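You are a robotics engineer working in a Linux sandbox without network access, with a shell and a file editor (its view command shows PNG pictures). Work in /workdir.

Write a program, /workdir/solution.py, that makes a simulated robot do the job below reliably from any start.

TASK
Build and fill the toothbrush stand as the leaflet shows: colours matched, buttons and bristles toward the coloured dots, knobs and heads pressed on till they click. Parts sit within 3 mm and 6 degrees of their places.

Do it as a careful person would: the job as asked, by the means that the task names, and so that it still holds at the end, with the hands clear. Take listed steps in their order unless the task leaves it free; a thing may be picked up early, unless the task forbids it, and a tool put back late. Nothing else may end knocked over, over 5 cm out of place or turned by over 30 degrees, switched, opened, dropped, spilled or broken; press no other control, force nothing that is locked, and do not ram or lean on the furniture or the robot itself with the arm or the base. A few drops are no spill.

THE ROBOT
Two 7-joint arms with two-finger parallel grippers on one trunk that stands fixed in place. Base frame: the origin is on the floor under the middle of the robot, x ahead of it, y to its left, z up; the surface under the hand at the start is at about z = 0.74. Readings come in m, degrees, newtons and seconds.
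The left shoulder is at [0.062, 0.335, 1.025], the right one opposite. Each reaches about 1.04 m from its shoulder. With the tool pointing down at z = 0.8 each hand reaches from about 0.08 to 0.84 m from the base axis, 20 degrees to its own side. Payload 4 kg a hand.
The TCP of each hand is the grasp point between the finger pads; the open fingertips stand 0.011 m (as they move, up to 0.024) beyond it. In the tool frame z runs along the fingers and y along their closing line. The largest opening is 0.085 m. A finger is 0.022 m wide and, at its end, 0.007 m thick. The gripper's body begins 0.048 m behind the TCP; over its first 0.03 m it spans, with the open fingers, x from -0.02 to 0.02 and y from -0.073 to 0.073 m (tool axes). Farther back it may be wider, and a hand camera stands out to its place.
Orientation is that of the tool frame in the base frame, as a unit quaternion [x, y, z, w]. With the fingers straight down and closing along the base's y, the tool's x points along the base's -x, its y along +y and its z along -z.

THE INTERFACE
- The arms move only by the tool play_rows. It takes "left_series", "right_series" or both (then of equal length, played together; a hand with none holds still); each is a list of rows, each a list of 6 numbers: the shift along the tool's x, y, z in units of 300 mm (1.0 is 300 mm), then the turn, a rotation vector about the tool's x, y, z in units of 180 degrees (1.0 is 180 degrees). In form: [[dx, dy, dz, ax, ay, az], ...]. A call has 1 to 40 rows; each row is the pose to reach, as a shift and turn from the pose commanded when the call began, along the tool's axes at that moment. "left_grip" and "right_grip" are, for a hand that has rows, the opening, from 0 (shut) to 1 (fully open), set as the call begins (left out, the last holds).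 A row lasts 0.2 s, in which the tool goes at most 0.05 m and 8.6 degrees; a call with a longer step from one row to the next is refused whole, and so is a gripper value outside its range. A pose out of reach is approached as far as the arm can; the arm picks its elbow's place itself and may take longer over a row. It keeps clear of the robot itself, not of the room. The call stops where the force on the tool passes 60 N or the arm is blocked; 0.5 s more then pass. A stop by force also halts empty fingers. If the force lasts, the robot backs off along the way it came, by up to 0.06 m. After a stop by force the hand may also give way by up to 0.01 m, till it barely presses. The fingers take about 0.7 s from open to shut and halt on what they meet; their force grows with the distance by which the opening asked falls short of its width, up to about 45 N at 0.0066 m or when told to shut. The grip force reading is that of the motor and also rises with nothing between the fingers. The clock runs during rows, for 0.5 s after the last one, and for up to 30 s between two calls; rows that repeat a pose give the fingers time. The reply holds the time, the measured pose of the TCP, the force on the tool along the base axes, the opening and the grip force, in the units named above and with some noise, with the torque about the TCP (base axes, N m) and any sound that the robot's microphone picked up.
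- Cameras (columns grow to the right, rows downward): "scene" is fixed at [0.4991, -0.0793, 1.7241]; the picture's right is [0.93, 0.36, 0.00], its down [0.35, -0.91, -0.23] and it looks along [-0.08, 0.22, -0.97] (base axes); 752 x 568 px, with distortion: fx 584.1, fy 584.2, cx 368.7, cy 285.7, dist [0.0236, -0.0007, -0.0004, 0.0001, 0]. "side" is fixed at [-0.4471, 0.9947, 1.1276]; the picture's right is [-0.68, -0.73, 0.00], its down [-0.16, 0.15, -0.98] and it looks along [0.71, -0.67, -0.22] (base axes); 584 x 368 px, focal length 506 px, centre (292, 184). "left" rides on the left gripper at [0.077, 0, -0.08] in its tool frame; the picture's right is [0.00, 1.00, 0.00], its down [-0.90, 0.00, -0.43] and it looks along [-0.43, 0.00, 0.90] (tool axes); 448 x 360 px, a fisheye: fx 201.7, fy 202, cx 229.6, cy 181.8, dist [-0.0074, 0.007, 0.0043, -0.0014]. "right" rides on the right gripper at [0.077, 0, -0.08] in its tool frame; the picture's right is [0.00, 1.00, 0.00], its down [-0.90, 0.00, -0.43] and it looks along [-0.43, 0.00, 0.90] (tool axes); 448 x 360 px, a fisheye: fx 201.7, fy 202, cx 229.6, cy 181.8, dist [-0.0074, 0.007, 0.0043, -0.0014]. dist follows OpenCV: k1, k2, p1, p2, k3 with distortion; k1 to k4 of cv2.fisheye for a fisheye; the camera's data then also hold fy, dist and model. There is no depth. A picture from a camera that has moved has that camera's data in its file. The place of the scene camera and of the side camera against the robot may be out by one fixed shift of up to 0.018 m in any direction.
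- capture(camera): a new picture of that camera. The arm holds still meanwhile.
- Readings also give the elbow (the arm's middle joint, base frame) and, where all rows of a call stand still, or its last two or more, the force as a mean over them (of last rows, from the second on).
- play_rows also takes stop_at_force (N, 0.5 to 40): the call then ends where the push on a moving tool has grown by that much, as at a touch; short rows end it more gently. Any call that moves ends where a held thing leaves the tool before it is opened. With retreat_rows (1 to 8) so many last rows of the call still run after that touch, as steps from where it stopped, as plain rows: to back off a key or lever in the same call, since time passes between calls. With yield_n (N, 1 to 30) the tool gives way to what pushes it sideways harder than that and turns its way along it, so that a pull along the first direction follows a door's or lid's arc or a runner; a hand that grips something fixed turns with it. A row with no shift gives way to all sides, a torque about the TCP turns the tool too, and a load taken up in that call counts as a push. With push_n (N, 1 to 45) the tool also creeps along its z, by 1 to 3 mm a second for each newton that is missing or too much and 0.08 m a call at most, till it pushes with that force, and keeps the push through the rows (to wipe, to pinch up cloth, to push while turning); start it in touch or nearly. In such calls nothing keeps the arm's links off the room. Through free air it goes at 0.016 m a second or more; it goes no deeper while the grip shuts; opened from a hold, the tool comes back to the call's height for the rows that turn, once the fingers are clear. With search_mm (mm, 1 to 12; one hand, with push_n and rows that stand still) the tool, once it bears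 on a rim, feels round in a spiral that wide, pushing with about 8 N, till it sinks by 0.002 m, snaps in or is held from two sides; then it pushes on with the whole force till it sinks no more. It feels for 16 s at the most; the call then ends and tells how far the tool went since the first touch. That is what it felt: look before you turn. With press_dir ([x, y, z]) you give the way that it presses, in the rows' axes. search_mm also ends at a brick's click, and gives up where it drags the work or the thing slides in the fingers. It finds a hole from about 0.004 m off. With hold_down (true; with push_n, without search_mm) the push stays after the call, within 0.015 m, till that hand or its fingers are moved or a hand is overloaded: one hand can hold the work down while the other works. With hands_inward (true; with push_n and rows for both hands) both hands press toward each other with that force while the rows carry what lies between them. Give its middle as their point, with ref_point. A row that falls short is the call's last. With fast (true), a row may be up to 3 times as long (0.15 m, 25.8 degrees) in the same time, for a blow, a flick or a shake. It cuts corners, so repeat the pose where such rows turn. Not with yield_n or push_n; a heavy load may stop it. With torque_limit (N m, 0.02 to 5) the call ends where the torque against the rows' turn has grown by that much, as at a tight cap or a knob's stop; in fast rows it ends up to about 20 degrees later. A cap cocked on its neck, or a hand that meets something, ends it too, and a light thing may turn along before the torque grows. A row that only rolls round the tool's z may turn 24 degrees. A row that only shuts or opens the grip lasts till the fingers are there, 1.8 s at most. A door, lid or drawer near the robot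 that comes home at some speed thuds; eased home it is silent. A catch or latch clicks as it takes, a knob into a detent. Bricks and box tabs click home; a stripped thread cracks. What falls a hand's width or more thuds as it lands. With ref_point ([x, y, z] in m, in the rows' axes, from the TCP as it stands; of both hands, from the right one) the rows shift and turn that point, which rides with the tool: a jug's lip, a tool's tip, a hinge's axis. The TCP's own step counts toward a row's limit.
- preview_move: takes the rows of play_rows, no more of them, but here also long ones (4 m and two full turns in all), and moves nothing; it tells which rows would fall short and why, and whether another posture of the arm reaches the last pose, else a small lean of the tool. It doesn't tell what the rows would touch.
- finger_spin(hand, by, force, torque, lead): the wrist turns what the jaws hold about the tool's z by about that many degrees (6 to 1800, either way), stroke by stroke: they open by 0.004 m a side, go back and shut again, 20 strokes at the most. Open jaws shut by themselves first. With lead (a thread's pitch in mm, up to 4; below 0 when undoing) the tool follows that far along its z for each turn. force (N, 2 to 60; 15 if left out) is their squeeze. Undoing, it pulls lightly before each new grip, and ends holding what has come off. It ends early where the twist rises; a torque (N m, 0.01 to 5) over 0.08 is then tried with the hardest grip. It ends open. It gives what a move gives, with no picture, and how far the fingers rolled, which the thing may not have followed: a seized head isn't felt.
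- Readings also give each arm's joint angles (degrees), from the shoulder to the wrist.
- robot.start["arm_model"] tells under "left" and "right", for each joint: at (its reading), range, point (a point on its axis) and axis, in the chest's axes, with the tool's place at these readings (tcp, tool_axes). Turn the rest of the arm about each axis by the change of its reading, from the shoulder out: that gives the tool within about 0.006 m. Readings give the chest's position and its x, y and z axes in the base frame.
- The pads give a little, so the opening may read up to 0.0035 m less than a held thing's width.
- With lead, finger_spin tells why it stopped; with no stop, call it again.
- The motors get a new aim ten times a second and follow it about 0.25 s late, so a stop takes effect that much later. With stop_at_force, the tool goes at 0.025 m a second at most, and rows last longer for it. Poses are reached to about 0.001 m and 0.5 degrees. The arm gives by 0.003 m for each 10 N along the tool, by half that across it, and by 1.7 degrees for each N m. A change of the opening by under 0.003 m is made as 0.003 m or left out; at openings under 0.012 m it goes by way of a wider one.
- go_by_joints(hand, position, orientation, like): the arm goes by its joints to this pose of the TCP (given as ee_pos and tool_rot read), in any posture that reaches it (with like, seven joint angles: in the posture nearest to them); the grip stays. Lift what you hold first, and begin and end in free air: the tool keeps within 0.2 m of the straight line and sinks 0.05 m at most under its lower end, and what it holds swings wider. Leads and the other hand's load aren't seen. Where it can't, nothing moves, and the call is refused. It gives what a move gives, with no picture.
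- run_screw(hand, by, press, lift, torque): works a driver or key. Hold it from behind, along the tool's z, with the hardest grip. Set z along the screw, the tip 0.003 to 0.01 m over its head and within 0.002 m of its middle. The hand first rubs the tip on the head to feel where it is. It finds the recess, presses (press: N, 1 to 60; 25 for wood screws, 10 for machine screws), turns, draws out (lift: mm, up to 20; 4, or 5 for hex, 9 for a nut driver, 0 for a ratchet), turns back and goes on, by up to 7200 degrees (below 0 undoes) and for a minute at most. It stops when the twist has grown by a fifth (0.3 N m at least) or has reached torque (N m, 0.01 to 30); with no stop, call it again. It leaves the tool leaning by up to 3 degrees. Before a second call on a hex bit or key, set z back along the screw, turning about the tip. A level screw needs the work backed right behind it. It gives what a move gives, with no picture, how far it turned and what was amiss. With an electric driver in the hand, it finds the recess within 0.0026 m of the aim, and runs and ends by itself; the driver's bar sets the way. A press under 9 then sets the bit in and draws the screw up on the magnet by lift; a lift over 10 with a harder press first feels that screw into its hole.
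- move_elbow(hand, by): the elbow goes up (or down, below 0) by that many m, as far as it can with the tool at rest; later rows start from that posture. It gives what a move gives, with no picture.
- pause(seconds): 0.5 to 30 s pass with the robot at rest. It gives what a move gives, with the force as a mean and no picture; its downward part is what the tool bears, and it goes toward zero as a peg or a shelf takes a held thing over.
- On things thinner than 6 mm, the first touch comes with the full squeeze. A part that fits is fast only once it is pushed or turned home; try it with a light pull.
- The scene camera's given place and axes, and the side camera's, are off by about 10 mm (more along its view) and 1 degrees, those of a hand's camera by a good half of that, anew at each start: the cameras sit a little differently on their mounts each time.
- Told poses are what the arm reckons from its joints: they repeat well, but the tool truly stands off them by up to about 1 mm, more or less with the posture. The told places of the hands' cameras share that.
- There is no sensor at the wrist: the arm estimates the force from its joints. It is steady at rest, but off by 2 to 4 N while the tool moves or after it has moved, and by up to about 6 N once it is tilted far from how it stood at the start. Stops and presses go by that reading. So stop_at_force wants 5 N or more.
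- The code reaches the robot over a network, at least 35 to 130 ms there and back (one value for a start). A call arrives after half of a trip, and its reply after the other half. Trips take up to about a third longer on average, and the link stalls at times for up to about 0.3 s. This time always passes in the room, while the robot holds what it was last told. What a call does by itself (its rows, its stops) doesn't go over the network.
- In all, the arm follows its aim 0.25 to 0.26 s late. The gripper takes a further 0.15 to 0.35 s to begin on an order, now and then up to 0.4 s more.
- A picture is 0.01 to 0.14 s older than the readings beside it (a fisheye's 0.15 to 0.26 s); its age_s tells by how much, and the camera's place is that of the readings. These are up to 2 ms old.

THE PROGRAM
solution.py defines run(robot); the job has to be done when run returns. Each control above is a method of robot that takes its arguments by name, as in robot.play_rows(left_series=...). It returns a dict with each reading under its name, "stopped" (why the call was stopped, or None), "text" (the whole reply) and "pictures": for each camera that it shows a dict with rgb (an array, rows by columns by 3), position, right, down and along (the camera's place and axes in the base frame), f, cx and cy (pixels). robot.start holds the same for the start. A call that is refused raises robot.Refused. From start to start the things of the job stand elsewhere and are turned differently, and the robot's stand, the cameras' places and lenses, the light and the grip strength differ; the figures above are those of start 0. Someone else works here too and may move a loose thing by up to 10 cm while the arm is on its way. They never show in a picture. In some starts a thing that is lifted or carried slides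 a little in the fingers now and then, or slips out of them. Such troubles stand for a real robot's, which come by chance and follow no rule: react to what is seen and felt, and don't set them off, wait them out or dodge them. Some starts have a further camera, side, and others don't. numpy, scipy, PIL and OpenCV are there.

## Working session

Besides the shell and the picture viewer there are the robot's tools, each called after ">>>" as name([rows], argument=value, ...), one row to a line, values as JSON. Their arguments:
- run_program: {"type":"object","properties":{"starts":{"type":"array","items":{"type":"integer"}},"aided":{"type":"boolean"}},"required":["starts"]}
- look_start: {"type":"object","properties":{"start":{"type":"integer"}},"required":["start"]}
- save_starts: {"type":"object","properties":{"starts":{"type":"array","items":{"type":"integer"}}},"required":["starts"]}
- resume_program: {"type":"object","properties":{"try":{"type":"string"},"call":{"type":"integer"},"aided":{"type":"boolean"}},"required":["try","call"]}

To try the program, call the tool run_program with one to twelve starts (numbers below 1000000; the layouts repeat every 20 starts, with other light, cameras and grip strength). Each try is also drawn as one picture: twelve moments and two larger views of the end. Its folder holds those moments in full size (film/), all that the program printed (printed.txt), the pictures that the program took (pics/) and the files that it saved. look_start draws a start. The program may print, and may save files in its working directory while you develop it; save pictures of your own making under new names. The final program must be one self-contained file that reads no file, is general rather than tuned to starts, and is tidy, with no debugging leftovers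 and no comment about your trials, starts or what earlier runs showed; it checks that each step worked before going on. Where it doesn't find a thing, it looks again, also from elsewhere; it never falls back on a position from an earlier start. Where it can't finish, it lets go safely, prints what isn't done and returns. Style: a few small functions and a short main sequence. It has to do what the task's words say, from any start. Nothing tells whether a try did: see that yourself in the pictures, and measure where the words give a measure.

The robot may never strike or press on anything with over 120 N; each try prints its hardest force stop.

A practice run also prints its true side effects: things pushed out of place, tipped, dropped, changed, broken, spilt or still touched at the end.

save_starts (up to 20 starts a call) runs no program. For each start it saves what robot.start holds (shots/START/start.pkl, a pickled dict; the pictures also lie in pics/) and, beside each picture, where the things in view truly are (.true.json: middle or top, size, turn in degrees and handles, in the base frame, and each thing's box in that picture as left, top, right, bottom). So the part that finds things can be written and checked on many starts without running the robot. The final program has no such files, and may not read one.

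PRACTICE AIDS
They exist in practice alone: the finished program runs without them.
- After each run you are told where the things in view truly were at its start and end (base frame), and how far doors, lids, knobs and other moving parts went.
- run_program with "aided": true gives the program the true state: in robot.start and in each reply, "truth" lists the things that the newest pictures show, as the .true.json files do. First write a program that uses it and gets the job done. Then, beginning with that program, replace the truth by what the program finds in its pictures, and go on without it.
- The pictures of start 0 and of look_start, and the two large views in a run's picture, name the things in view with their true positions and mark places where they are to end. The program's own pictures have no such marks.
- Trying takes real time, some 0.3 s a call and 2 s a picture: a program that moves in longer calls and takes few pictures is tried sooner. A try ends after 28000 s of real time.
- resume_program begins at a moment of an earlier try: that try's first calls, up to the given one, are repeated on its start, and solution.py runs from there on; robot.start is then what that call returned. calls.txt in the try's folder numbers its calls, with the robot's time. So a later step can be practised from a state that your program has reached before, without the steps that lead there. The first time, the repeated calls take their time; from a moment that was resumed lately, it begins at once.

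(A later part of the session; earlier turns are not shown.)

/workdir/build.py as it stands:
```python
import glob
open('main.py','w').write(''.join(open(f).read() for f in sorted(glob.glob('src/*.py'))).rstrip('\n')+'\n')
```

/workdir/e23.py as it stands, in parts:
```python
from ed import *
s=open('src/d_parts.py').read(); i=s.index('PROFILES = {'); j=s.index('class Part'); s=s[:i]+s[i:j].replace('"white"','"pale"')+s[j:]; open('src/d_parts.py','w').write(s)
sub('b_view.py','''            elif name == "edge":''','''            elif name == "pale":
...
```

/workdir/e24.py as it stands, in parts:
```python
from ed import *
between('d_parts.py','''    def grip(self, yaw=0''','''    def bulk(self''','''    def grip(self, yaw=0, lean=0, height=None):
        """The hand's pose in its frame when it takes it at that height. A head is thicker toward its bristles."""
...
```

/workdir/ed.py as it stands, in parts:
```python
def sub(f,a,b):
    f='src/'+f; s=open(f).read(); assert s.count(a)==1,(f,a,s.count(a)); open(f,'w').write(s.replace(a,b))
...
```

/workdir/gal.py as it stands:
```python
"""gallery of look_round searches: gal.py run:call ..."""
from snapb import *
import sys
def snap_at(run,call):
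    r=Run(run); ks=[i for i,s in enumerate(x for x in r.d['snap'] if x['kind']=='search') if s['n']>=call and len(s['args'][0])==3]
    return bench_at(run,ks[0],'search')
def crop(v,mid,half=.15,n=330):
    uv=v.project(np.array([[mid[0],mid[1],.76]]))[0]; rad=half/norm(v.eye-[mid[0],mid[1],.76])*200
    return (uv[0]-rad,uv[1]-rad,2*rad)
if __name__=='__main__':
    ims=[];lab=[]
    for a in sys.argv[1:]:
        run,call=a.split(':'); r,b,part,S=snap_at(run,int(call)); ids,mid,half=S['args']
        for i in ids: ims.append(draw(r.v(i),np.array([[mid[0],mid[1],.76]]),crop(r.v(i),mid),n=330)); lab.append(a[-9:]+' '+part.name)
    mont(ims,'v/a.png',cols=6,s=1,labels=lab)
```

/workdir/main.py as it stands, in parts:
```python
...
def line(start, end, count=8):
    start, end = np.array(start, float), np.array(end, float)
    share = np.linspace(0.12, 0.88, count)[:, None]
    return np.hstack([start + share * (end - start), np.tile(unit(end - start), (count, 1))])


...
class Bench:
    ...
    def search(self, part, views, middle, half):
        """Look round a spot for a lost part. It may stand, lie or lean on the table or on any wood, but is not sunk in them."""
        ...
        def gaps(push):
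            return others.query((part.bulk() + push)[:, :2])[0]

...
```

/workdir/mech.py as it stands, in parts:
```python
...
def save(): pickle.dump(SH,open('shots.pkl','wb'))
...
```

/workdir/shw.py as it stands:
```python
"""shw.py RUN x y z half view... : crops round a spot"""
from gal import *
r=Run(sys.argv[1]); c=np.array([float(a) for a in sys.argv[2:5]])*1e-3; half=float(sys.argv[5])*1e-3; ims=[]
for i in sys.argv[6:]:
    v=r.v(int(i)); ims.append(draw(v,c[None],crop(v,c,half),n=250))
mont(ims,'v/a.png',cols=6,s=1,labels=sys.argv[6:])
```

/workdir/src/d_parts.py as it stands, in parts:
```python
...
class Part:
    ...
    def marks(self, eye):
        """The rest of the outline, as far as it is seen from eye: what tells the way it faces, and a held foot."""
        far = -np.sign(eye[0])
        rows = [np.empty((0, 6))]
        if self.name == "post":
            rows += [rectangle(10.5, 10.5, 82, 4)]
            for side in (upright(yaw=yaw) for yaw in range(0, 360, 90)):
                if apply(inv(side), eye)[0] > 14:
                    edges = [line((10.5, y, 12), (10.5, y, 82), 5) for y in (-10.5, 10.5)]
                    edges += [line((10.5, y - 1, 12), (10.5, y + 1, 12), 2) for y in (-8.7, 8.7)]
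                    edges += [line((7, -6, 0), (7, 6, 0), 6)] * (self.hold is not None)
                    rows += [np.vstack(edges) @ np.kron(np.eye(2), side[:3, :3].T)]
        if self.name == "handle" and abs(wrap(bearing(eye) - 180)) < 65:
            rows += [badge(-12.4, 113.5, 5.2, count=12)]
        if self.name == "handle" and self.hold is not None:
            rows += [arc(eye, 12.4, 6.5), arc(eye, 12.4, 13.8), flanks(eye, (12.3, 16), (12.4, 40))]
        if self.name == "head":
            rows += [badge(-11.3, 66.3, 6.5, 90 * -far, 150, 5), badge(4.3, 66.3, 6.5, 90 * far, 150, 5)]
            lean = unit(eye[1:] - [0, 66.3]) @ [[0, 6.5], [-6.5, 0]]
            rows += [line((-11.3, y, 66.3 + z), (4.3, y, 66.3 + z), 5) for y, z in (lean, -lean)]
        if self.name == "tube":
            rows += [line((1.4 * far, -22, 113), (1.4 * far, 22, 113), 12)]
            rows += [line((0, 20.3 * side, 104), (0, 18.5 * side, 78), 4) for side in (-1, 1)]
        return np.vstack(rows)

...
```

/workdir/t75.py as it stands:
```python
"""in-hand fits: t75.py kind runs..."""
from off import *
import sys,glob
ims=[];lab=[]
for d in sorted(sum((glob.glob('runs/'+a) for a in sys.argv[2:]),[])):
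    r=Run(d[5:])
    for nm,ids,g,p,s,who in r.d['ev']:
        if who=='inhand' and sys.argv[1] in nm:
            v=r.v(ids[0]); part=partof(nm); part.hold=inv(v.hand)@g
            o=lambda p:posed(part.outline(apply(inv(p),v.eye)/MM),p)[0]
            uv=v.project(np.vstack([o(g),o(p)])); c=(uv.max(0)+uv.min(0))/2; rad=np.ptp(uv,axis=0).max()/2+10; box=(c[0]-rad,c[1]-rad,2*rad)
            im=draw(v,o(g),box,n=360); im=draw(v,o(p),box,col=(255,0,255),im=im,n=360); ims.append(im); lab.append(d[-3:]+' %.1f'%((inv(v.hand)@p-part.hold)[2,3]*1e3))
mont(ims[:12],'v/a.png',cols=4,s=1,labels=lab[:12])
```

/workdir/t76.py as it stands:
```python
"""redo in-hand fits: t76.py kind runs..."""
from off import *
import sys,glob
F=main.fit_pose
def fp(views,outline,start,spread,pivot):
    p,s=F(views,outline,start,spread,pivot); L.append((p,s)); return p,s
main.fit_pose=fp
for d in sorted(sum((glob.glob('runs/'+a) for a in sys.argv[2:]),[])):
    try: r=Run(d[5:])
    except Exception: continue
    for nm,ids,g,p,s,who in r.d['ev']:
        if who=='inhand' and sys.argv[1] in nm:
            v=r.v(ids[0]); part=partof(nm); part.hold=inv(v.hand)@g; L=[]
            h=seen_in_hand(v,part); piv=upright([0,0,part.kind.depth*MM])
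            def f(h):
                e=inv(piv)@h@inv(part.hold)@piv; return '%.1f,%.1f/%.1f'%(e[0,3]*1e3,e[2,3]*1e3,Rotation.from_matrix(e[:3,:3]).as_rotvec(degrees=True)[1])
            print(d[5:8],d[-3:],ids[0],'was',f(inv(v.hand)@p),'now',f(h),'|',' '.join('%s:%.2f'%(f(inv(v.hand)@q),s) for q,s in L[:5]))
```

```bash
cd /workdir; cat > t77.py <<'EOF'
import glob,re,numpy as np,collections
G=collections.defaultdict(list)
for f in sorted(glob.glob('runs/0[2-4]*/log.txt')):
    if int(f[5:8])<26: continue
    L=open(f).read().split('\n'); part=None; i=0
    for i,l in enumerate(L):
        m=re.search(r'fit seen_in_hand (?:\w+ )?(\w+)\.',l)
        if m: part=m[1]
        if ' inhand ' in l:
            v=[float(x) for x in re.findall(r'-?\d+\.?\d*',l.split('inhand')[1])]; gaps=[]; base='follow_base' in L[i+1]
            for k in L[i+1:i+80]:
                if 'inhand' in k or "_grip'" in k: break
                m=re.search(r' gap (-?[\d.]+)',k)
                if m: gaps.append(round(float(m[1])-4,1))
            if not gaps or not base: continue
            if np.linalg.norm(v[:3])>3 or abs(v[4])>3: print(f[5:8],f.split('start')[1][:-8],part,v[0],v[2],'tilt',v[4],gaps[:9])
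            else: G[part].append(gaps[-1])
for k,v in G.items(): print(k,len(v),np.percentile(v,[0,5,50,95,99,100]).round(1))
EOF
python t77.py
```

```text
026 24 handle 2.4 -4.1 tilt 0.9 [-2.1]
026 25 cup -0.1 -4.5 tilt 0.1 [1.7]
026 26 cup -1.3 -3.8 tilt 2.5 [2.6]
028 28 knob -2.7 10.2 tilt -1.4 [-0.2]
030 44 handle -0.8 4.3 tilt 0.7 [-0.7]
030 46 tube -0.9 5.0 tilt -6.3 [4.5]
030 47 head -3.4 -0.0 tilt 2.8 [8.2]
030 51 head -1.4 6.5 tilt 0.1 [17.6, 11.7]
031 54 cup 2.0 -4.4 tilt -0.3 [1.7]
031 57 head -0.0 19.8 tilt 0.4 [3.8]
031 57 timer 2.8 5.3 tilt -1.0 [6.2, 6.1, 6.1, 6.2, 6.3, 6.0, 6.2, 6.3, 6.3]
031 57 timer 3.8 5.7 tilt -0.4 [-0.4]
034 77 cup -2.4 2.8 tilt -0.3 [-1.8]
035 80 handle -2.2 2.7 tilt 0.4 [-1.5]
038 91 knob -1.8 4.3 tilt -1.5 [11.1, 10.9, 11.0, 10.9, 10.9, 11.0, 10.7, 10.8, 10.8]
040 102 head -1.0 4.0 tilt -0.2 [7.3]
040 107 beaker -0.4 -3.2 tilt -0.9 [0.4]
040 113 tube -0.2 5.3 tilt -2.4 [4.9]
cup 220 [-2.  -1.1 -0.2  0.4  1.1  1.2]
post 82 [-2.1 -0.9  0.   1.5  1.9  2.1]
rail 38 [-1.9 -1.6 -0.2  0.5  0.7  0.7]
knob 98 [ 0.2  0.5  1.7 16.1 16.7 16.9]
handle 147 [-1.5 -1.2 -0.5  0.4  0.7  2.8]
head 124 [ 5.1  7.1 12.3 14.5 14.9 20.3]
beaker 31 [-0.6 -0.6  0.1  0.5  0.7  0.8]
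timer 31 [-1.2 -0.8 -0.1  1.1  1.2  1.3]
tube 25 [-1.4 -0.1  0.7  1.2  1.9  2.1]
```

```bash
cd /workdir; python - <<'EOF'
from ed import *
sub('d_parts.py','''            rows += [line((1.4 * far, -22, 113), (1.4 * far, 22, 113), 12)]
''','''            rows += [line((1.4 * far, -22, 113), (1.4 * far, 22, 113), 12)]
            rows += [line((-1.4 * far, -20, 108.1), (-1.4 * far, 20, 108.1), 10)] * (self.hold is not None)
''')
for n in ('cup','post','beaker','timer','tube'):
    s=open('src/d_parts.py').read(); import re
    s=re.sub(r'("%s": Kind\(.*), 5\),'%n,r'\1, 3.5),',s); open('src/d_parts.py','w').write(s)
EOF
python build.py; grep -n 'Kind(\[' src/d_parts.py; python t76.py tube '040_start*' '030_start46' '03[12]_start*' | cut -c1-170; python t75.py tube '030_start46' '040_start113'
```

```text
13:    "cup": Kind([(19, 22)], 0, 0, 17.5, 19, 38, ANY, 15, -10, 10, 3.5),
14:    "post": Kind([(14, 82), (6, 104)], 4, 14, 67, 9, 22, (-180, -90, 0, 90), 90, -10, 10, 3.5),
15:    "rail": Kind([(147, 10)], 0, 0, 7, 19, 44, (-90, 90), 180, 72, 22, 5),
16:    "knob": Kind([(13, 21)], 0, 0, 13, 18, 26, ANY, 15, 82, 12, 7),
17:    "handle": Kind([(13, 118), (11, 133), (8, 141), (2, 158)], 4, 26, 106, 16, 26, range(-40, 41, 10), 360, -5.5, 88, 5),
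18:    "head": Kind([(10, 75)], 9, 8, 68, 4, 13.5, (0, 180), 360, 134.5, 18, 11),
19:    "beaker": Kind([(28, 72)], 0, 0, 70, 8, 55, ANY, 15, -10, 10, 3.5),
20:    "timer": Kind([(15, 80)], 0, 0, 74, -4, 30, ANY, 15, -10, 10, 3.5),
21:    "tube": Kind([(20, 110)], 0, 0, 105, -7, 35, (0, 180), 360, -10, 10, 3.5),
030 t46 102 was -0.9,5.0/-6.3 now -1.8,-1.5/0.4 | -0.5,-0.5/-0.5:0.50 -1.0,-0.2/-0.3:0.51 -1.8,-1.5/0.4:0.72 -0.9,13.1/-2.3:0.50 1.2,9.8/-4.2:0.40
031 t57 531 was 3.7,1.1/8.1 now 3.0,2.7/7.4 | 0.2,0.1/0.0:0.33 -0.0,0.1/0.1:0.28 1.6,3.0/12.2:0.45 3.9,2.6/3.5:0.63 3.0,2.7/7.4:0.68
031 t57 539 was -2.7,0.6/-1.2 now -3.5,1.6/-1.4 | 0.3,0.3/1.0:0.58 -0.3,-0.3/1.7:0.64 -3.5,1.6/-1.4:0.73 -9.0,6.8/-1.4:0.72 -13.9,9.7/-0.7:0.75
040 100 102 was -0.9,-0.1/-0.5 now -0.5,-0.4/-0.5 | -0.5,-0.4/-0.5:0.68 -0.8,-0.1/-0.5:0.67 0.9,-1.6/-1.7:0.71 -1.5,0.5/-0.1:0.71 8.8,16.9/-8.7:0.56
040 101 105 was -0.1,0.1/0.4 now 0.1,0.0/0.3 | 0.1,0.0/0.3:0.67 0.1,0.0/0.3:0.75 0.1,0.0/0.3:0.75 0.7,7.1/-1.1:0.56 -2.4,2.3/1.6:0.78
040 102 105 was -0.5,0.7/-0.0 now 0.0,0.3/-0.2 | 0.0,0.3/-0.2:0.73 -0.3,0.6/-0.1:0.72 0.3,0.2/-0.5:0.76 -1.7,1.5/0.7:0.70 2.6,-1.4/-2.1:0.67
040 103 102 was -0.7,0.1/-0.3 now -0.3,-0.2/-0.4 | -0.3,-0.2/-0.4:0.68 -0.7,0.1/-0.2:0.62 -0.3,-0.2/-0.7:0.71 -1.6,1.0/-0.1:0.68 0.3,6.7/-2.2:0.54
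040 104 105 was -0.7,-0.3/-0.1 now -0.3,-0.5/-0.1 | -0.3,-0.5/-0.1:0.67 -0.2,-0.7/-0.3:0.65 -0.1,-0.7/-0.6:0.61 -2.4,1.4/0.8:0.66 2.2,-2.8/-2.1:0.50
040 105 102 was -0.1,0.1/0.2 now 0.2,-0.1/-0.1 | 0.1,0.1/0.1:0.69 0.2,-0.1/-0.1:0.73 0.2,-0.1/-0.1:0.73 -1.9,1.5/1.2:0.68 2.5,-1.7/-1.4:0.71
040 107 112 was -0.1,0.7/0.1 now -0.1,0.7/0.1 | 0.2,0.5/-0.1:0.66 -0.1,0.7/0.1:0.72 1.2,-0.2/-1.4:0.64 -1.2,1.6/0.6:0.70 2.0,-3.0/-1.3:0.40
040 109 108 was -0.1,-0.2/0.0 now -0.2,-0.2/-0.0 | -0.2,-0.2/-0.0:0.68 -0.4,0.0/0.2:0.71 -0.4,0.0/0.2:0.71 -2.6,2.2/1.6:0.75 1.9,-2.1/-1.1:0.67
040 113 112 was -0.2,5.3/-2.4 now -1.1,-1.6/0.0 | -0.9,-1.6/-0.2:0.68 -1.1,-1.6/0.0:0.70 0.5,-3.1/-1.0:0.66 -0.2,5.3/-2.4:0.51 2.2,3.0/-3.9:0.48
040 115 102 was -0.0,0.1/-0.1 now -0.6,0.6/0.2 | -0.1,0.1/-0.0:0.80 -0.6,0.6/0.2:0.80 -0.6,0.6/0.2:0.80 -3.5,3.3/1.4:0.85 3.2,20.3/-5.5:0.53
```

```bash
cd /workdir; grep "fit standing post" runs/040_start113/log.txt | head -24 | cut -c1-150 | awk '{$2="";print}' | tail -16; grep "fit standing tube" runs/040_start107/log.txt | head -12 | cut -c1-150; python shw.py 040_start113 405 -159 800 80 20 21 22 23 8 9; cp v/a.png v/a1.png; python shw.py 040_start107 423 -238 800 80 20 21 22 23 8 9;python -c "
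from PIL import Image
import numpy as np
Image.fromarray(np.vstack([np.array(Image.open('v/'+f).convert('RGB')) for f in ('a1.png','a.png')])).save('v/b.png')"
```

```text
88  fit standing post.outline [22, 9, 21] sup 0.34 d [-0.1 -0.1 -0. ] [ 0. 0. -7.5] -> [198.9 75.1 745.1] 43.1
88  fit standing post.body [22, 21, 9] sup 0.44 d [2.1 0.2 0. ] [-0. 0. 0.] -> [199.5 162.8 745.2] 0.0
88  fit standing post.outline [22, 21, 9] sup 0.28 d [-1.3 -2.1 0. ] [-0. -0. 2.7] -> [199.6 160.3 745.2] 34.7
88  fit standing post.outline [22, 21, 9] sup 0.33 d [-0.9 -1.4 0. ] [ 0. 0. -9.7] -> [199.6 158.6 745.2] 24.9
88  fit standing post.body [22, 9, 21] sup 0.57 d [ 1.2 -2.1 0. ] [0. 0. 0.] -> [198.6 -11.5 745.2] 0.0
88  fit standing post.outline [22, 9, 21] sup 0.29 d [-0.6 -1.6 -0. ] [ 0. -0. 3.4] -> [199.2 -13.2 745.2] 43.4
88  fit standing post.outline [22, 9, 21] sup 0.33 d [-1.6 1.2 -0. ] [-0. -0. 7.6] -> [199.2 -15.1 745.1] 135.0
88  fit standing post.body [22, 9, 21] sup 0.56 d [1.8 0.4 0. ] [-0. 0. 0.] -> [199.2 75. 745.2] 0.0
88  fit standing post.outline [22, 9, 21] sup 0.33 d [-0. 0.4 -0. ] [ 0. 0. -5.4] -> [198.9 75.3 745.1] 42.6
88  fit standing post.outline [22, 9, 21] sup 0.34 d [-0.1 -0.1 -0. ] [ 0. 0. -7.5] -> [198.9 75.1 745.1] 43.1
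88  fit standing post.body [22, 21, 9] sup 0.44 d [2.1 0.2 0. ] [-0. 0. 0.] -> [199.5 162.8 745.2] 0.0
88  fit standing post.outline [22, 21, 9] sup 0.28 d [-1.3 -2.1 0. ] [-0. -0. 2.7] -> [199.6 160.3 745.2] 34.7
88  fit standing post.outline [22, 21, 9] sup 0.33 d [-0.9 -1.4 0. ] [ 0. 0. -9.7] -> [199.6 158.6 745.2] 24.9
88  fit standing post.body [22, 9, 21] sup 0.62 d [ 1.8 -0.3 -0. ] [-0. 0. 0.] -> [199.2 110.3 745.2] 0.0
88  fit standing post.outline [22, 9, 21] sup 0.38 d [-0.6 -0.8 -0. ] [-0. 0. -3.4] -> [199.4 109.3 745.2] 44.6
88  fit standing post.outline [22, 9, 21] sup 0.37 d [-0.3 -0.2 -0. ] [ 0. -0. -4.8] -> [199.3 109. 745.1] 43.8
 102  134   fit standing tube.body [24, 26, 25] sup 0.75 d [ 1.7 -1.3 -2.3] [-0. -0. -0.] -> [ 423.3 -237.2  738.4] -0.0
 102  134   fit standing tube.outline [24, 26, 25] sup 0.82 d [-0.2  0.4  0.5] [-0.  -0.  -8.9] -> [ 423.2 -237.7  738.9] 127.1
 102  134   fit standing tube.outline [24, 26, 25] sup 0.70 d [ 0.4 -0.5  0.4] [-0.  -0.  -3.7] -> [ 423.2 -237.1  739.3] 131.3
 113  153   fit standing tube.body [30, 29, 28] sup 0.83 d [ 3.6 -0.6  0. ] [-0.  0. -0.] -> [ 422.9 -237.7  740.8] -0.0
 113  153   fit standing tube.outline [30, 29, 28] sup 0.82 d [0.2 0.1 1.1] [-0.   0.  -1.5] -> [ 422.7 -237.6  741.8] 126.5
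 113  153   fit standing tube.outline [30, 29, 28] sup 0.81 d [-0.  -0.1  0.1] [-0.   0.   0.2] -> [ 422.8 -237.6  741.9] 126.6
 124  169   fit standing tube.body [32, 28, 33] sup 0.82 d [ 2.  -1.9  0.4] [-0.  0. -0.] -> [ 422.7 -237.5  741.2] -0.0
 124  169   fit standing tube.outline [32, 28, 33] sup 0.87 d [0.2 0.1 0.1] [-0.   0.   0.6] -> [ 422.5 -237.4  741.3] 128.6
 124  169   fit standing tube.outline [32, 28, 33] sup 0.87 d [-0.  -0.   0.1] [-0.  0.  0.] -> [ 422.5 -237.4  741.3] 128.6
 618  990   fit standing tube.body [110] sup 0.93 d [1.3 3.  0. ] [-0. -0. -0.] -> [ 423.8 -238.3  741.3] -0.0
 618  990   fit standing tube.outline [110] sup 0.82 d [ 0.1 -0.1  0. ] [-0.   0.   0.4] -> [ 423.8 -238.2  741.3] 128.4
 618  990   fit standing tube.outline [110] sup 0.80 d [ 0. -0. -0.] [-0. -0.  0.] -> [ 423.8 -238.2  741.3] 128.4
```

View /workdir/v/b.png

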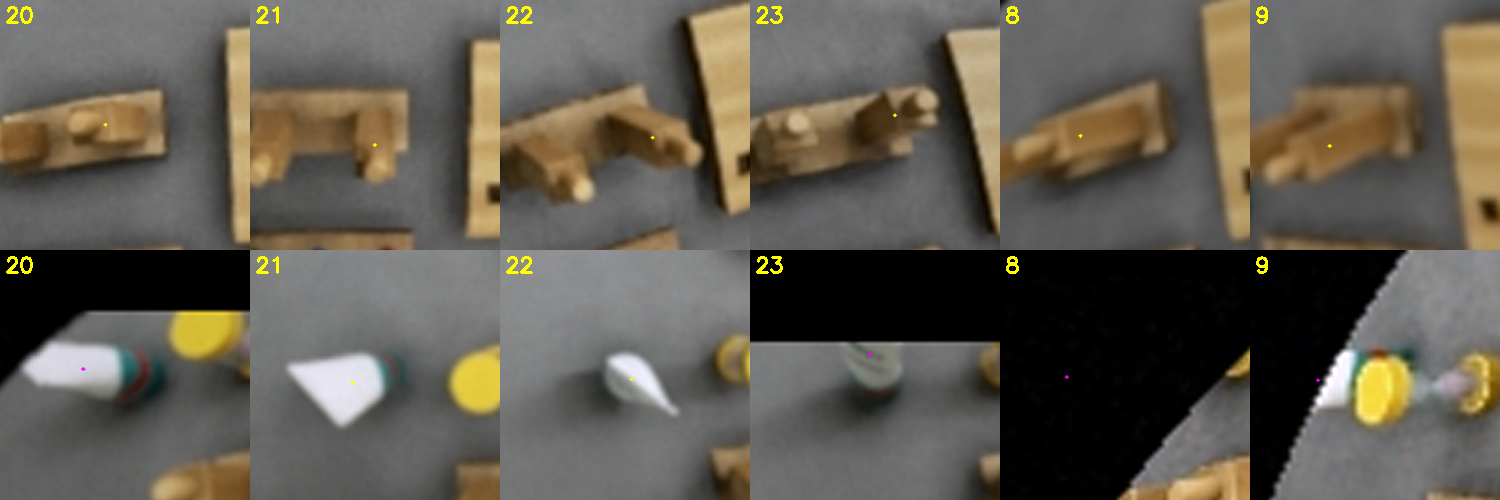

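```bash
cd /workdir && wc -l src/*.py && python build.py && wc -l main.py && ls runs | tail -5 && awk 'length>120' main.py | wc -l
```

```text
  106 src/a_head.py
  247 src/b_view.py
   91 src/c_base.py
  256 src/d_parts.py
  195 src/e_arm.py
  267 src/f_bench.py
  308 src/g_job.py
 1470 total
1470 main.py
040_start105
040_start107
040_start109
040_start113
040_start115
58
```

```bash
cd /workdir && cat src/a_head.py src/b_view.py
```

```text
"""Build and fill the toothbrush stand, guided by the two hand cameras."""
import itertools
from collections import namedtuple
from contextlib import contextmanager, suppress

import cv2
import numpy as np
from numpy.linalg import inv, norm
from scipy.optimize import least_squares
from scipy.spatial import cKDTree
from scipy.spatial.transform import Rotation

MM = 1e-3
TABLE = 0.74
UP = np.array([0.0, 0.0, 1.0])
STANDING, ORIGIN = np.eye(4), np.zeros((1, 3))
COLOURS = ("red", "green", "blue", "purple")
# Middle and half width of each hue in degrees, and its least saturation.
HUES = {"red": (2, 20, 0.3), "wood": (36, 13, 0.2), "yellow": (57, 14, 0.45), "green": (118, 42, 0.2),
        "teal": (178, 25, 0.25), "blue": (222, 22, 0.25), "purple": (270, 28, 0.2)}


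class Trouble(Exception):
    """A step did not work."""


class Lost(Trouble):
    """A part is nowhere to be seen."""


class Blocked(Trouble):
    """No hand can take a part to where it is to go."""


# ------------------------------------------------------------------ geometry
# A pose is a 4 x 4 matrix. Angles are in degrees.

def wrap(angle, period=360):
    return (angle + period / 2) % period - period / 2


def unit(v):
    return v / (norm(v, axis=-1, keepdims=True) + 1e-12)


def bearing(v):
    return np.degrees(np.arctan2(v[1], v[0]))


def rigid(position, rotation):
    pose = np.eye(4)
    pose[:3, :3], pose[:3, 3] = rotation.as_matrix(), position
    return pose


def upright(position=(0, 0, 0), yaw=0):
    return rigid(position, Rotation.from_euler("z", yaw, degrees=True))


def raised(pose, by):
    return upright(by * UP) @ pose


def nudged(pose, x, pivot):
    """The pose after a shift x[:3] and a turn x[3:] in the axes of the pivot."""
    return pivot @ rigid(x[:3], Rotation.from_rotvec(x[3:], degrees=True)) @ inv(pivot) @ pose


def variants(pose, pivot, *ranges):
    """The pose after each mix of these shifts (mm) and turns in the axes of the pivot, and the mixes."""
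    mixes = np.array(list(itertools.product(*ranges)), float)
    steps = np.tile(np.eye(4), (len(mixes), 1, 1))
    steps[:, :3, :3], steps[:, :3, 3] = Rotation.from_rotvec(mixes[:, 3:], degrees=True).as_matrix(), mixes[:, :3] * MM
    return pivot @ steps @ inv(pivot) @ pose, mixes


def apply(pose, points):
    return points @ pose[:3, :3].T + pose[:3, 3]


def spot_of(pose):
    return pose[:3, 3]


def yaw_of(pose):
    return bearing(pose[:3, 0])


def tilt_of(pose):
    """0 for a thing that stands, 90 for one that leans or lies and 180 for one that is upside down."""
    return 0 if pose[2, 2] > 0.97 else 90 if pose[2, 2] > -0.5 else 180


def lies(pose):
    return abs(pose[2, 2]) < 0.5


def chunks(rows, most=8000):
    return np.array_split(rows, len(rows) // most + 1)


def grid(middle, half, step):
    x, y = (np.linspace(-h, h, round(2 * h / step) + 1) for h in np.broadcast_to(half, 2))
    return np.stack(np.broadcast_arrays(x[:, None], y, 0.0), -1).reshape(-1, 3) + middle


# ------------------------------------------------------------------ pictures

class View:
    """A hand camera's picture, with the pose of the camera and of the fingers."""

    def __init__(self, picture, mount, gains, hand, opening):
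        self.rgb = picture["rgb"].astype(np.float32) * gains.astype(np.float32)
        axes = np.array([picture[k] for k in ("right", "down", "along")]).T
        self.told = rigid(picture["position"], Rotation.from_matrix(axes))
        self.focal = np.array([picture["f"], picture["fy"]], np.float32)
        self.centre = np.array([picture["cx"], picture["cy"]], np.float32)
        self.dist = np.array([*picture["dist"][::-1], 1], np.float32)
        self.hand, self.maps = hand, {}
        self.remount(mount)
        rows, columns = np.indices(self.rgb.shape[:2])
        self.free = (rows > 3) & (np.hypot(columns - picture["cx"], rows - picture["cy"]) < 1.04 * picture["f"])
        boxes = [itertools.product((x0, x1), side * np.linspace(y0, y1, 4), np.linspace(z0, z1, 4))
                 for side in (-1, 1) for x0, x1, y0, y1, z0, z1 in hand_boxes(opening)[:4]]
        self.free = self.free_of([apply(hand, np.array(list(box)) * MM) for box in boxes])

    def remount(self, mount):
        """Correct the camera's told pose by a shift and a turn in its own axes."""
        pose = nudged(self.told, mount, self.told)
        self.eye, self.axes = spot_of(pose), pose[:3, :3]

    def project(self, points):
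        q = (points - self.eye.astype(points.dtype)) @ self.axes.astype(points.dtype)
        off = np.hypot(q[..., 0], q[..., 1]) + 1e-9
        angle = np.arctan2(off, q[..., 2])
        return q[..., :2] * (angle * np.polyval(self.dist, angle * angle) / off)[..., None] * self.focal + self.centre

    def free_of(self, bodies):
        """The mask of the usable pixels that none of the bodies covers; each is given by points on it."""
        free = self.free.astype(np.uint8)
        for points in bodies:
            cv2.fillConvexPoly(free, cv2.convexHull(self.project(points).round().astype(np.int32)), 0)
        return free

    def shows(self, pixels, bodies=()):
        free = self.free_of(bodies) if bodies else self.free
        return sample(free, pixels.reshape(len(pixels), -1, 2), cv2.INTER_NEAREST).reshape(pixels.shape[:-1])

    def map(self, name):
        """How strongly each pixel has a colour, or is on an edge. For white, pale and pink only differences count."""
        if name not in self.maps:
            smooth = cv2.GaussianBlur(self.rgb, (0, 0), 0.6) + 4
            hue, saturation, _ = cv2.split(cv2.cvtColor(smooth, cv2.COLOR_RGB2HSV))
            if name == "white":
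                self.maps[name] = 2.2 * np.log(np.maximum(smooth.min(2), 45)) - 3 * np.maximum(saturation, 0.12)
            elif name == "pale":
                self.maps[name] = np.maximum(self.map("white"), np.percentile(self.map("white")[self.free > 0], 60))
            elif name == "pink":
                self.maps[name] = 5 * np.log(np.minimum(smooth[..., 0], 1.1 * smooth[..., 2]) / smooth[..., 1])
            elif name == "edge":
                slope = norm(np.gradient(np.log(smooth[..., 1] + 30)), axis=0)
                self.maps[name] = 1.5 * cv2.GaussianBlur(np.tanh(14 * slope), (0, 0), 0.7)
            else:
                middle, width, least = HUES[name]
                self.maps[name] = (np.clip(3 * (1 - abs(wrap(hue - middle)) / width), 0, 1)
                                   * np.clip(2 * saturation / least - 1, 0, 1))
        return self.maps[name]


def sample(image, pixels, how=cv2.INTER_LINEAR):
    return cv2.remap(image, pixels.astype(np.float32), None, how, borderMode=cv2.BORDER_REPLICATE)


def white_balance(picture):
    """Channel gains that make the table grey."""
    pixels = picture["rgb"][20:200, 100:350].reshape(-1, 3).astype(float)
    grey = np.median(pixels[(np.ptp(pixels, axis=1) < 0.25 * pixels.max(1)) & (pixels.max(1) > 40)], axis=0)
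    return grey.mean() / grey


def hand_boxes(opening):
    """The bulk of one half of the hand as boxes (x0, x1, y0, y1, z0, z1), in mm in the tool's frame."""
    gap = opening / MM / 2
    tip = np.interp(gap, [10, 19, 27.5, 35, 42.5], [24, 23, 20.5, 16.5, 11])
    wide = min(gap + 38, 74)
    return np.array([[-11, 11, gap, gap + 9, -13, tip], [-11, 11, gap, gap + 20, -13, -2], [-14, 14, gap, wide, -50, -12],
                     [-20, 20, 0, wide, -83, -48], [0, 101, 0, 25, -115, -78], [-56, 79, 0, 46, -330, -83]])


# Rough search. A probe is a colour, a point that has it and a point nearby that has not, in mm.

def contrast(view, probes, poses, round_=False):
    """How well the probes fit at each pose, and what share of them the picture shows.

    Those of a round thing are first turned until their x axis points away from the camera.
    """
    spots, axes = poses[:, :3, 3].astype(np.float32), poses[:, :3, :3].transpose(0, 2, 1).astype(np.float32)
    if round_:
        axes[:, 1] = unit(np.cross(axes[:, 2], spots - view.eye))
        axes[:, 0] = np.cross(axes[:, 1], axes[:, 2])
    score, seen = 0, 0
    for colour in sorted({probe[0] for probe in probes}):
        pairs = np.array([probe[1:] for probe in probes if probe[0] == colour], np.float32) * MM
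        inner, outer = (view.project(spots[:, None] + pairs[:, k] @ axes) for k in (0, 1))
        shown = view.shows(inner) & view.shows(outer)
        step = sample(view.map(colour), inner) - sample(view.map(colour), outer)
        score, seen = score + (np.clip(step, -0.5, 1) * shown).sum(1), seen + shown.sum(1)
    return score / len(probes), seen / len(probes)


def rate(views, probes, spots, stance=STANDING, round_=True):
    """The probes' mean fit over the pictures that show them, for a thing that has this stance at each spot."""
    if not len(spots):
        return np.zeros(0)
    poses = stance + np.pad(spots[..., None], ((0, 0), (0, 1), (3, 0)))
    score, seen = np.hstack([np.sum([contrast(view, probes, chunk, round_) for view in views], 0) for chunk in chunks(poses)])
    return score / (np.maximum(seen, 0.8) + 0.1 * (len(views) - 1))


def peaks(spots, scores, count, apart):
    """The indices of the best spots, best first."""
    scores, found = scores.copy(), []
    for _ in range(count):
        found.append(scores.argmax())
        scores[norm(spots - spots[found[-1]], axis=1) < apart] = -1
    return found


def best_poses(views, probes, spots, stances=(STANDING,), round_=True):
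    """Up to four poses at which the probes fit well, the best first."""
    if not len(spots):
        return []
    scores = np.array([rate(views, probes, spots, stance, round_) for stance in stances])
    return [upright(spots[k]) @ stances[scores[:, k].argmax()] for k in peaks(spots, scores.max(0), 4, 0.007)
            if scores[:, k].max() > max(0.27, 0.7 * scores.max())]


def disc_probes(colour, inner, outer, height, count=8):
    return [(colour, (inner * np.cos(a), inner * np.sin(a), height), (outer * np.cos(a), outer * np.sin(a), height))
            for a in np.arange(count) * 2 * np.pi / count]


def rod_probes(colour, inner, outer, *heights):
    return [(colour, (0, side * inner, h), (0, side * outer, h)) for h in heights for side in (-1, 1)]


def end_probes(colour, inner, outer, height):
    """Probes across the far rim of a top or, with radii below zero, the near rim of a foot."""
    return [(colour, (x * inner, y * inner, height), (x * outer, y * outer, height))
            for x, y in ((0.8, -0.6), (1, 0), (0.8, 0.6))]


# Fine fit. An outline is an array of rows (point, tangent), in mm.

def ring(radius, height, middle=(0, 0), facing=0, span=360, count=24):
    a = np.radians(facing + span * ((np.arange(count) + 0.5) / count - 0.5))
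    c, s = np.cos(a), np.sin(a)
    return np.column_stack([middle[0] + radius * c, middle[1] + radius * s, height + 0 * a, -s, c, 0 * a])


def arc(eye, radius, height, count=8):
    """The half of a ring toward the eye or, with a radius below zero, away from it."""
    return ring(radius, height, facing=bearing(eye), span=140, count=count)


def badge(x, height, radius, facing=0, span=360, count=10):
    """A ring that stands upright across the x axis."""
    return ring(radius, x, (0, height), facing, span, count)[:, [2, 0, 1, 5, 3, 4]]


def line(start, end, count=8):
    start, end = np.array(start, float), np.array(end, float)
    share = np.linspace(0.12, 0.88, count)[:, None]
    return np.hstack([start + share * (end - start), np.tile(unit(end - start), (count, 1))])


def rectangle(half_x, half_y, height, count=6):
    corners = [(x * half_x, y * half_y, height) for x, y in ((1, 1), (-1, 1), (-1, -1), (1, -1))]
    return np.vstack([line(corners[k - 1], corners[k], count) for k in range(4)])


def flanks(eye, *profile):
    """The two sides of a round shaft with this profile of (radius, height) pairs, as seen from eye."""
    rows = []
    for low, high in zip(profile, profile[1:]):
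        spread = np.degrees(np.arccos(min(1, low[0] / np.hypot(*eye[:2]))))
        for side in (upright(yaw=bearing(eye) + a) for a in (-spread, spread)):
            rows.append(line(*(apply(side, np.array([r, 0, h])) for r, h in (low, high)), 4))
    return np.vstack(rows)


def posed(outline, pose):
    return apply(pose, outline[:, :3] * MM), outline[:, 3:] @ pose[:3, :3].T


def find_edges(view, points, tangents, reach):
    """For each point the nearest strong edge across the tangent: its pixel, normal, weight and visibility."""
    pixels = view.project(points)
    normals = unit(view.project(points + 1e-4 * tangents) - pixels) @ [[0, 1], [-1, 0]]
    steps = np.arange(-reach - 1, reach + 1.01, 0.25)
    profile = sample(view.rgb, pixels[:, None] + steps[:, None] * normals[:, None], cv2.INTER_CUBIC)
    slope = norm(profile[:, 6:] - profile[:, :-6], axis=2) / (profile.mean((1, 2))[:, None] + 40)
    before, here, after = slope[:, :-2], slope[:, 1:-1], slope[:, 2:]
    steps = steps[4:-4]
    merit = here * (here >= before) * (here >= after) * np.exp(-0.5 * (steps / reach) ** 2)
    best = np.arange(len(points)), merit.argmax(1)
    shift = steps[best[1]] + 0.125 * (before[best] - after[best]) / (before[best] - 2 * here[best] + after[best] - 1e-9)
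    weights = np.clip(merit[best] / 0.15 - 0.3, 0, 1)
    return pixels + np.clip(shift, -reach, reach)[:, None] * normals, normals, weights, view.shows(pixels)


def fit_edges(views, model, guess, spread, reaches=(3, 2, 1.5)):
    """Move a model onto the pictures' edges. model(view, x) gives points and tangents.

    spread tells how far each parameter may be from its guess. Returns the parameters and the
    share of the visible outline that then lies on an edge.
    """
    guess, spread = np.array(guess, float), np.array(spread, float)
    x = guess

    def misses(x):
        return np.concatenate([((v.project(model(v, x)[0]) - pixels) * normals).sum(1)
                               for v, (pixels, normals, _, _) in zip(views, found)])

    def residuals(x, scale):
        robust = scale * np.arctan(misses(x) * weights * shown / scale)
        return np.r_[robust, 0.4 * (x - guess) / spread]

    for reach in reaches:
        found = [find_edges(v, *model(v, x), reach) for v in views]
        weights, shown = (np.concatenate([f[k] for f in found]) for k in (2, 3))
        x = least_squares(residuals, x, x_scale=spread, max_nfev=8, args=(0.35 * reach,)).x
    return x, ((abs(misses(x)) < 0.9) * weights * shown).sum() / max(shown.sum(), 0.4 * len(shown))


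def fit_pose(views, outline, guess, spread, pivot=None, reaches=(3, 2, 1.5)):
    """Fit the pose of outline(eye); spread is in mm and degrees, in the axes of the pivot."""
    pivot = guess if pivot is None else pivot
    lines = {view: outline(apply(inv(guess), view.eye) / MM) for view in views}
    x, support = fit_edges(views, lambda view, x: posed(lines[view], nudged(guess, x, pivot)), np.zeros(6),
                           np.multiply(spread, [MM, MM, MM, 1, 1, 1]), reaches)
    return nudged(guess, x, pivot), support


def agreement(view, outline, poses):
    """How well an outline lies on a picture's edges at each of these poses."""
    points, tangents = (rows @ poses[:, :3, :3].transpose(0, 2, 1) for rows in (outline[:, :3] * MM, outline[:, 3:]))
    pixels = view.project(points + poses[:, None, :3, 3])
    normals = unit(view.project(points + poses[:, None, :3, 3] + 1e-4 * tangents) - pixels) @ [[0, 1], [-1, 0]]
    inner, outer = (sample(view.rgb, pixels + side * normals) for side in (-0.8, 0.8))
    return (np.tanh(6 * norm(inner - outer, axis=2) / ((inner + outer).mean(2) + 80)) * view.shows(pixels)).mean(1)
```

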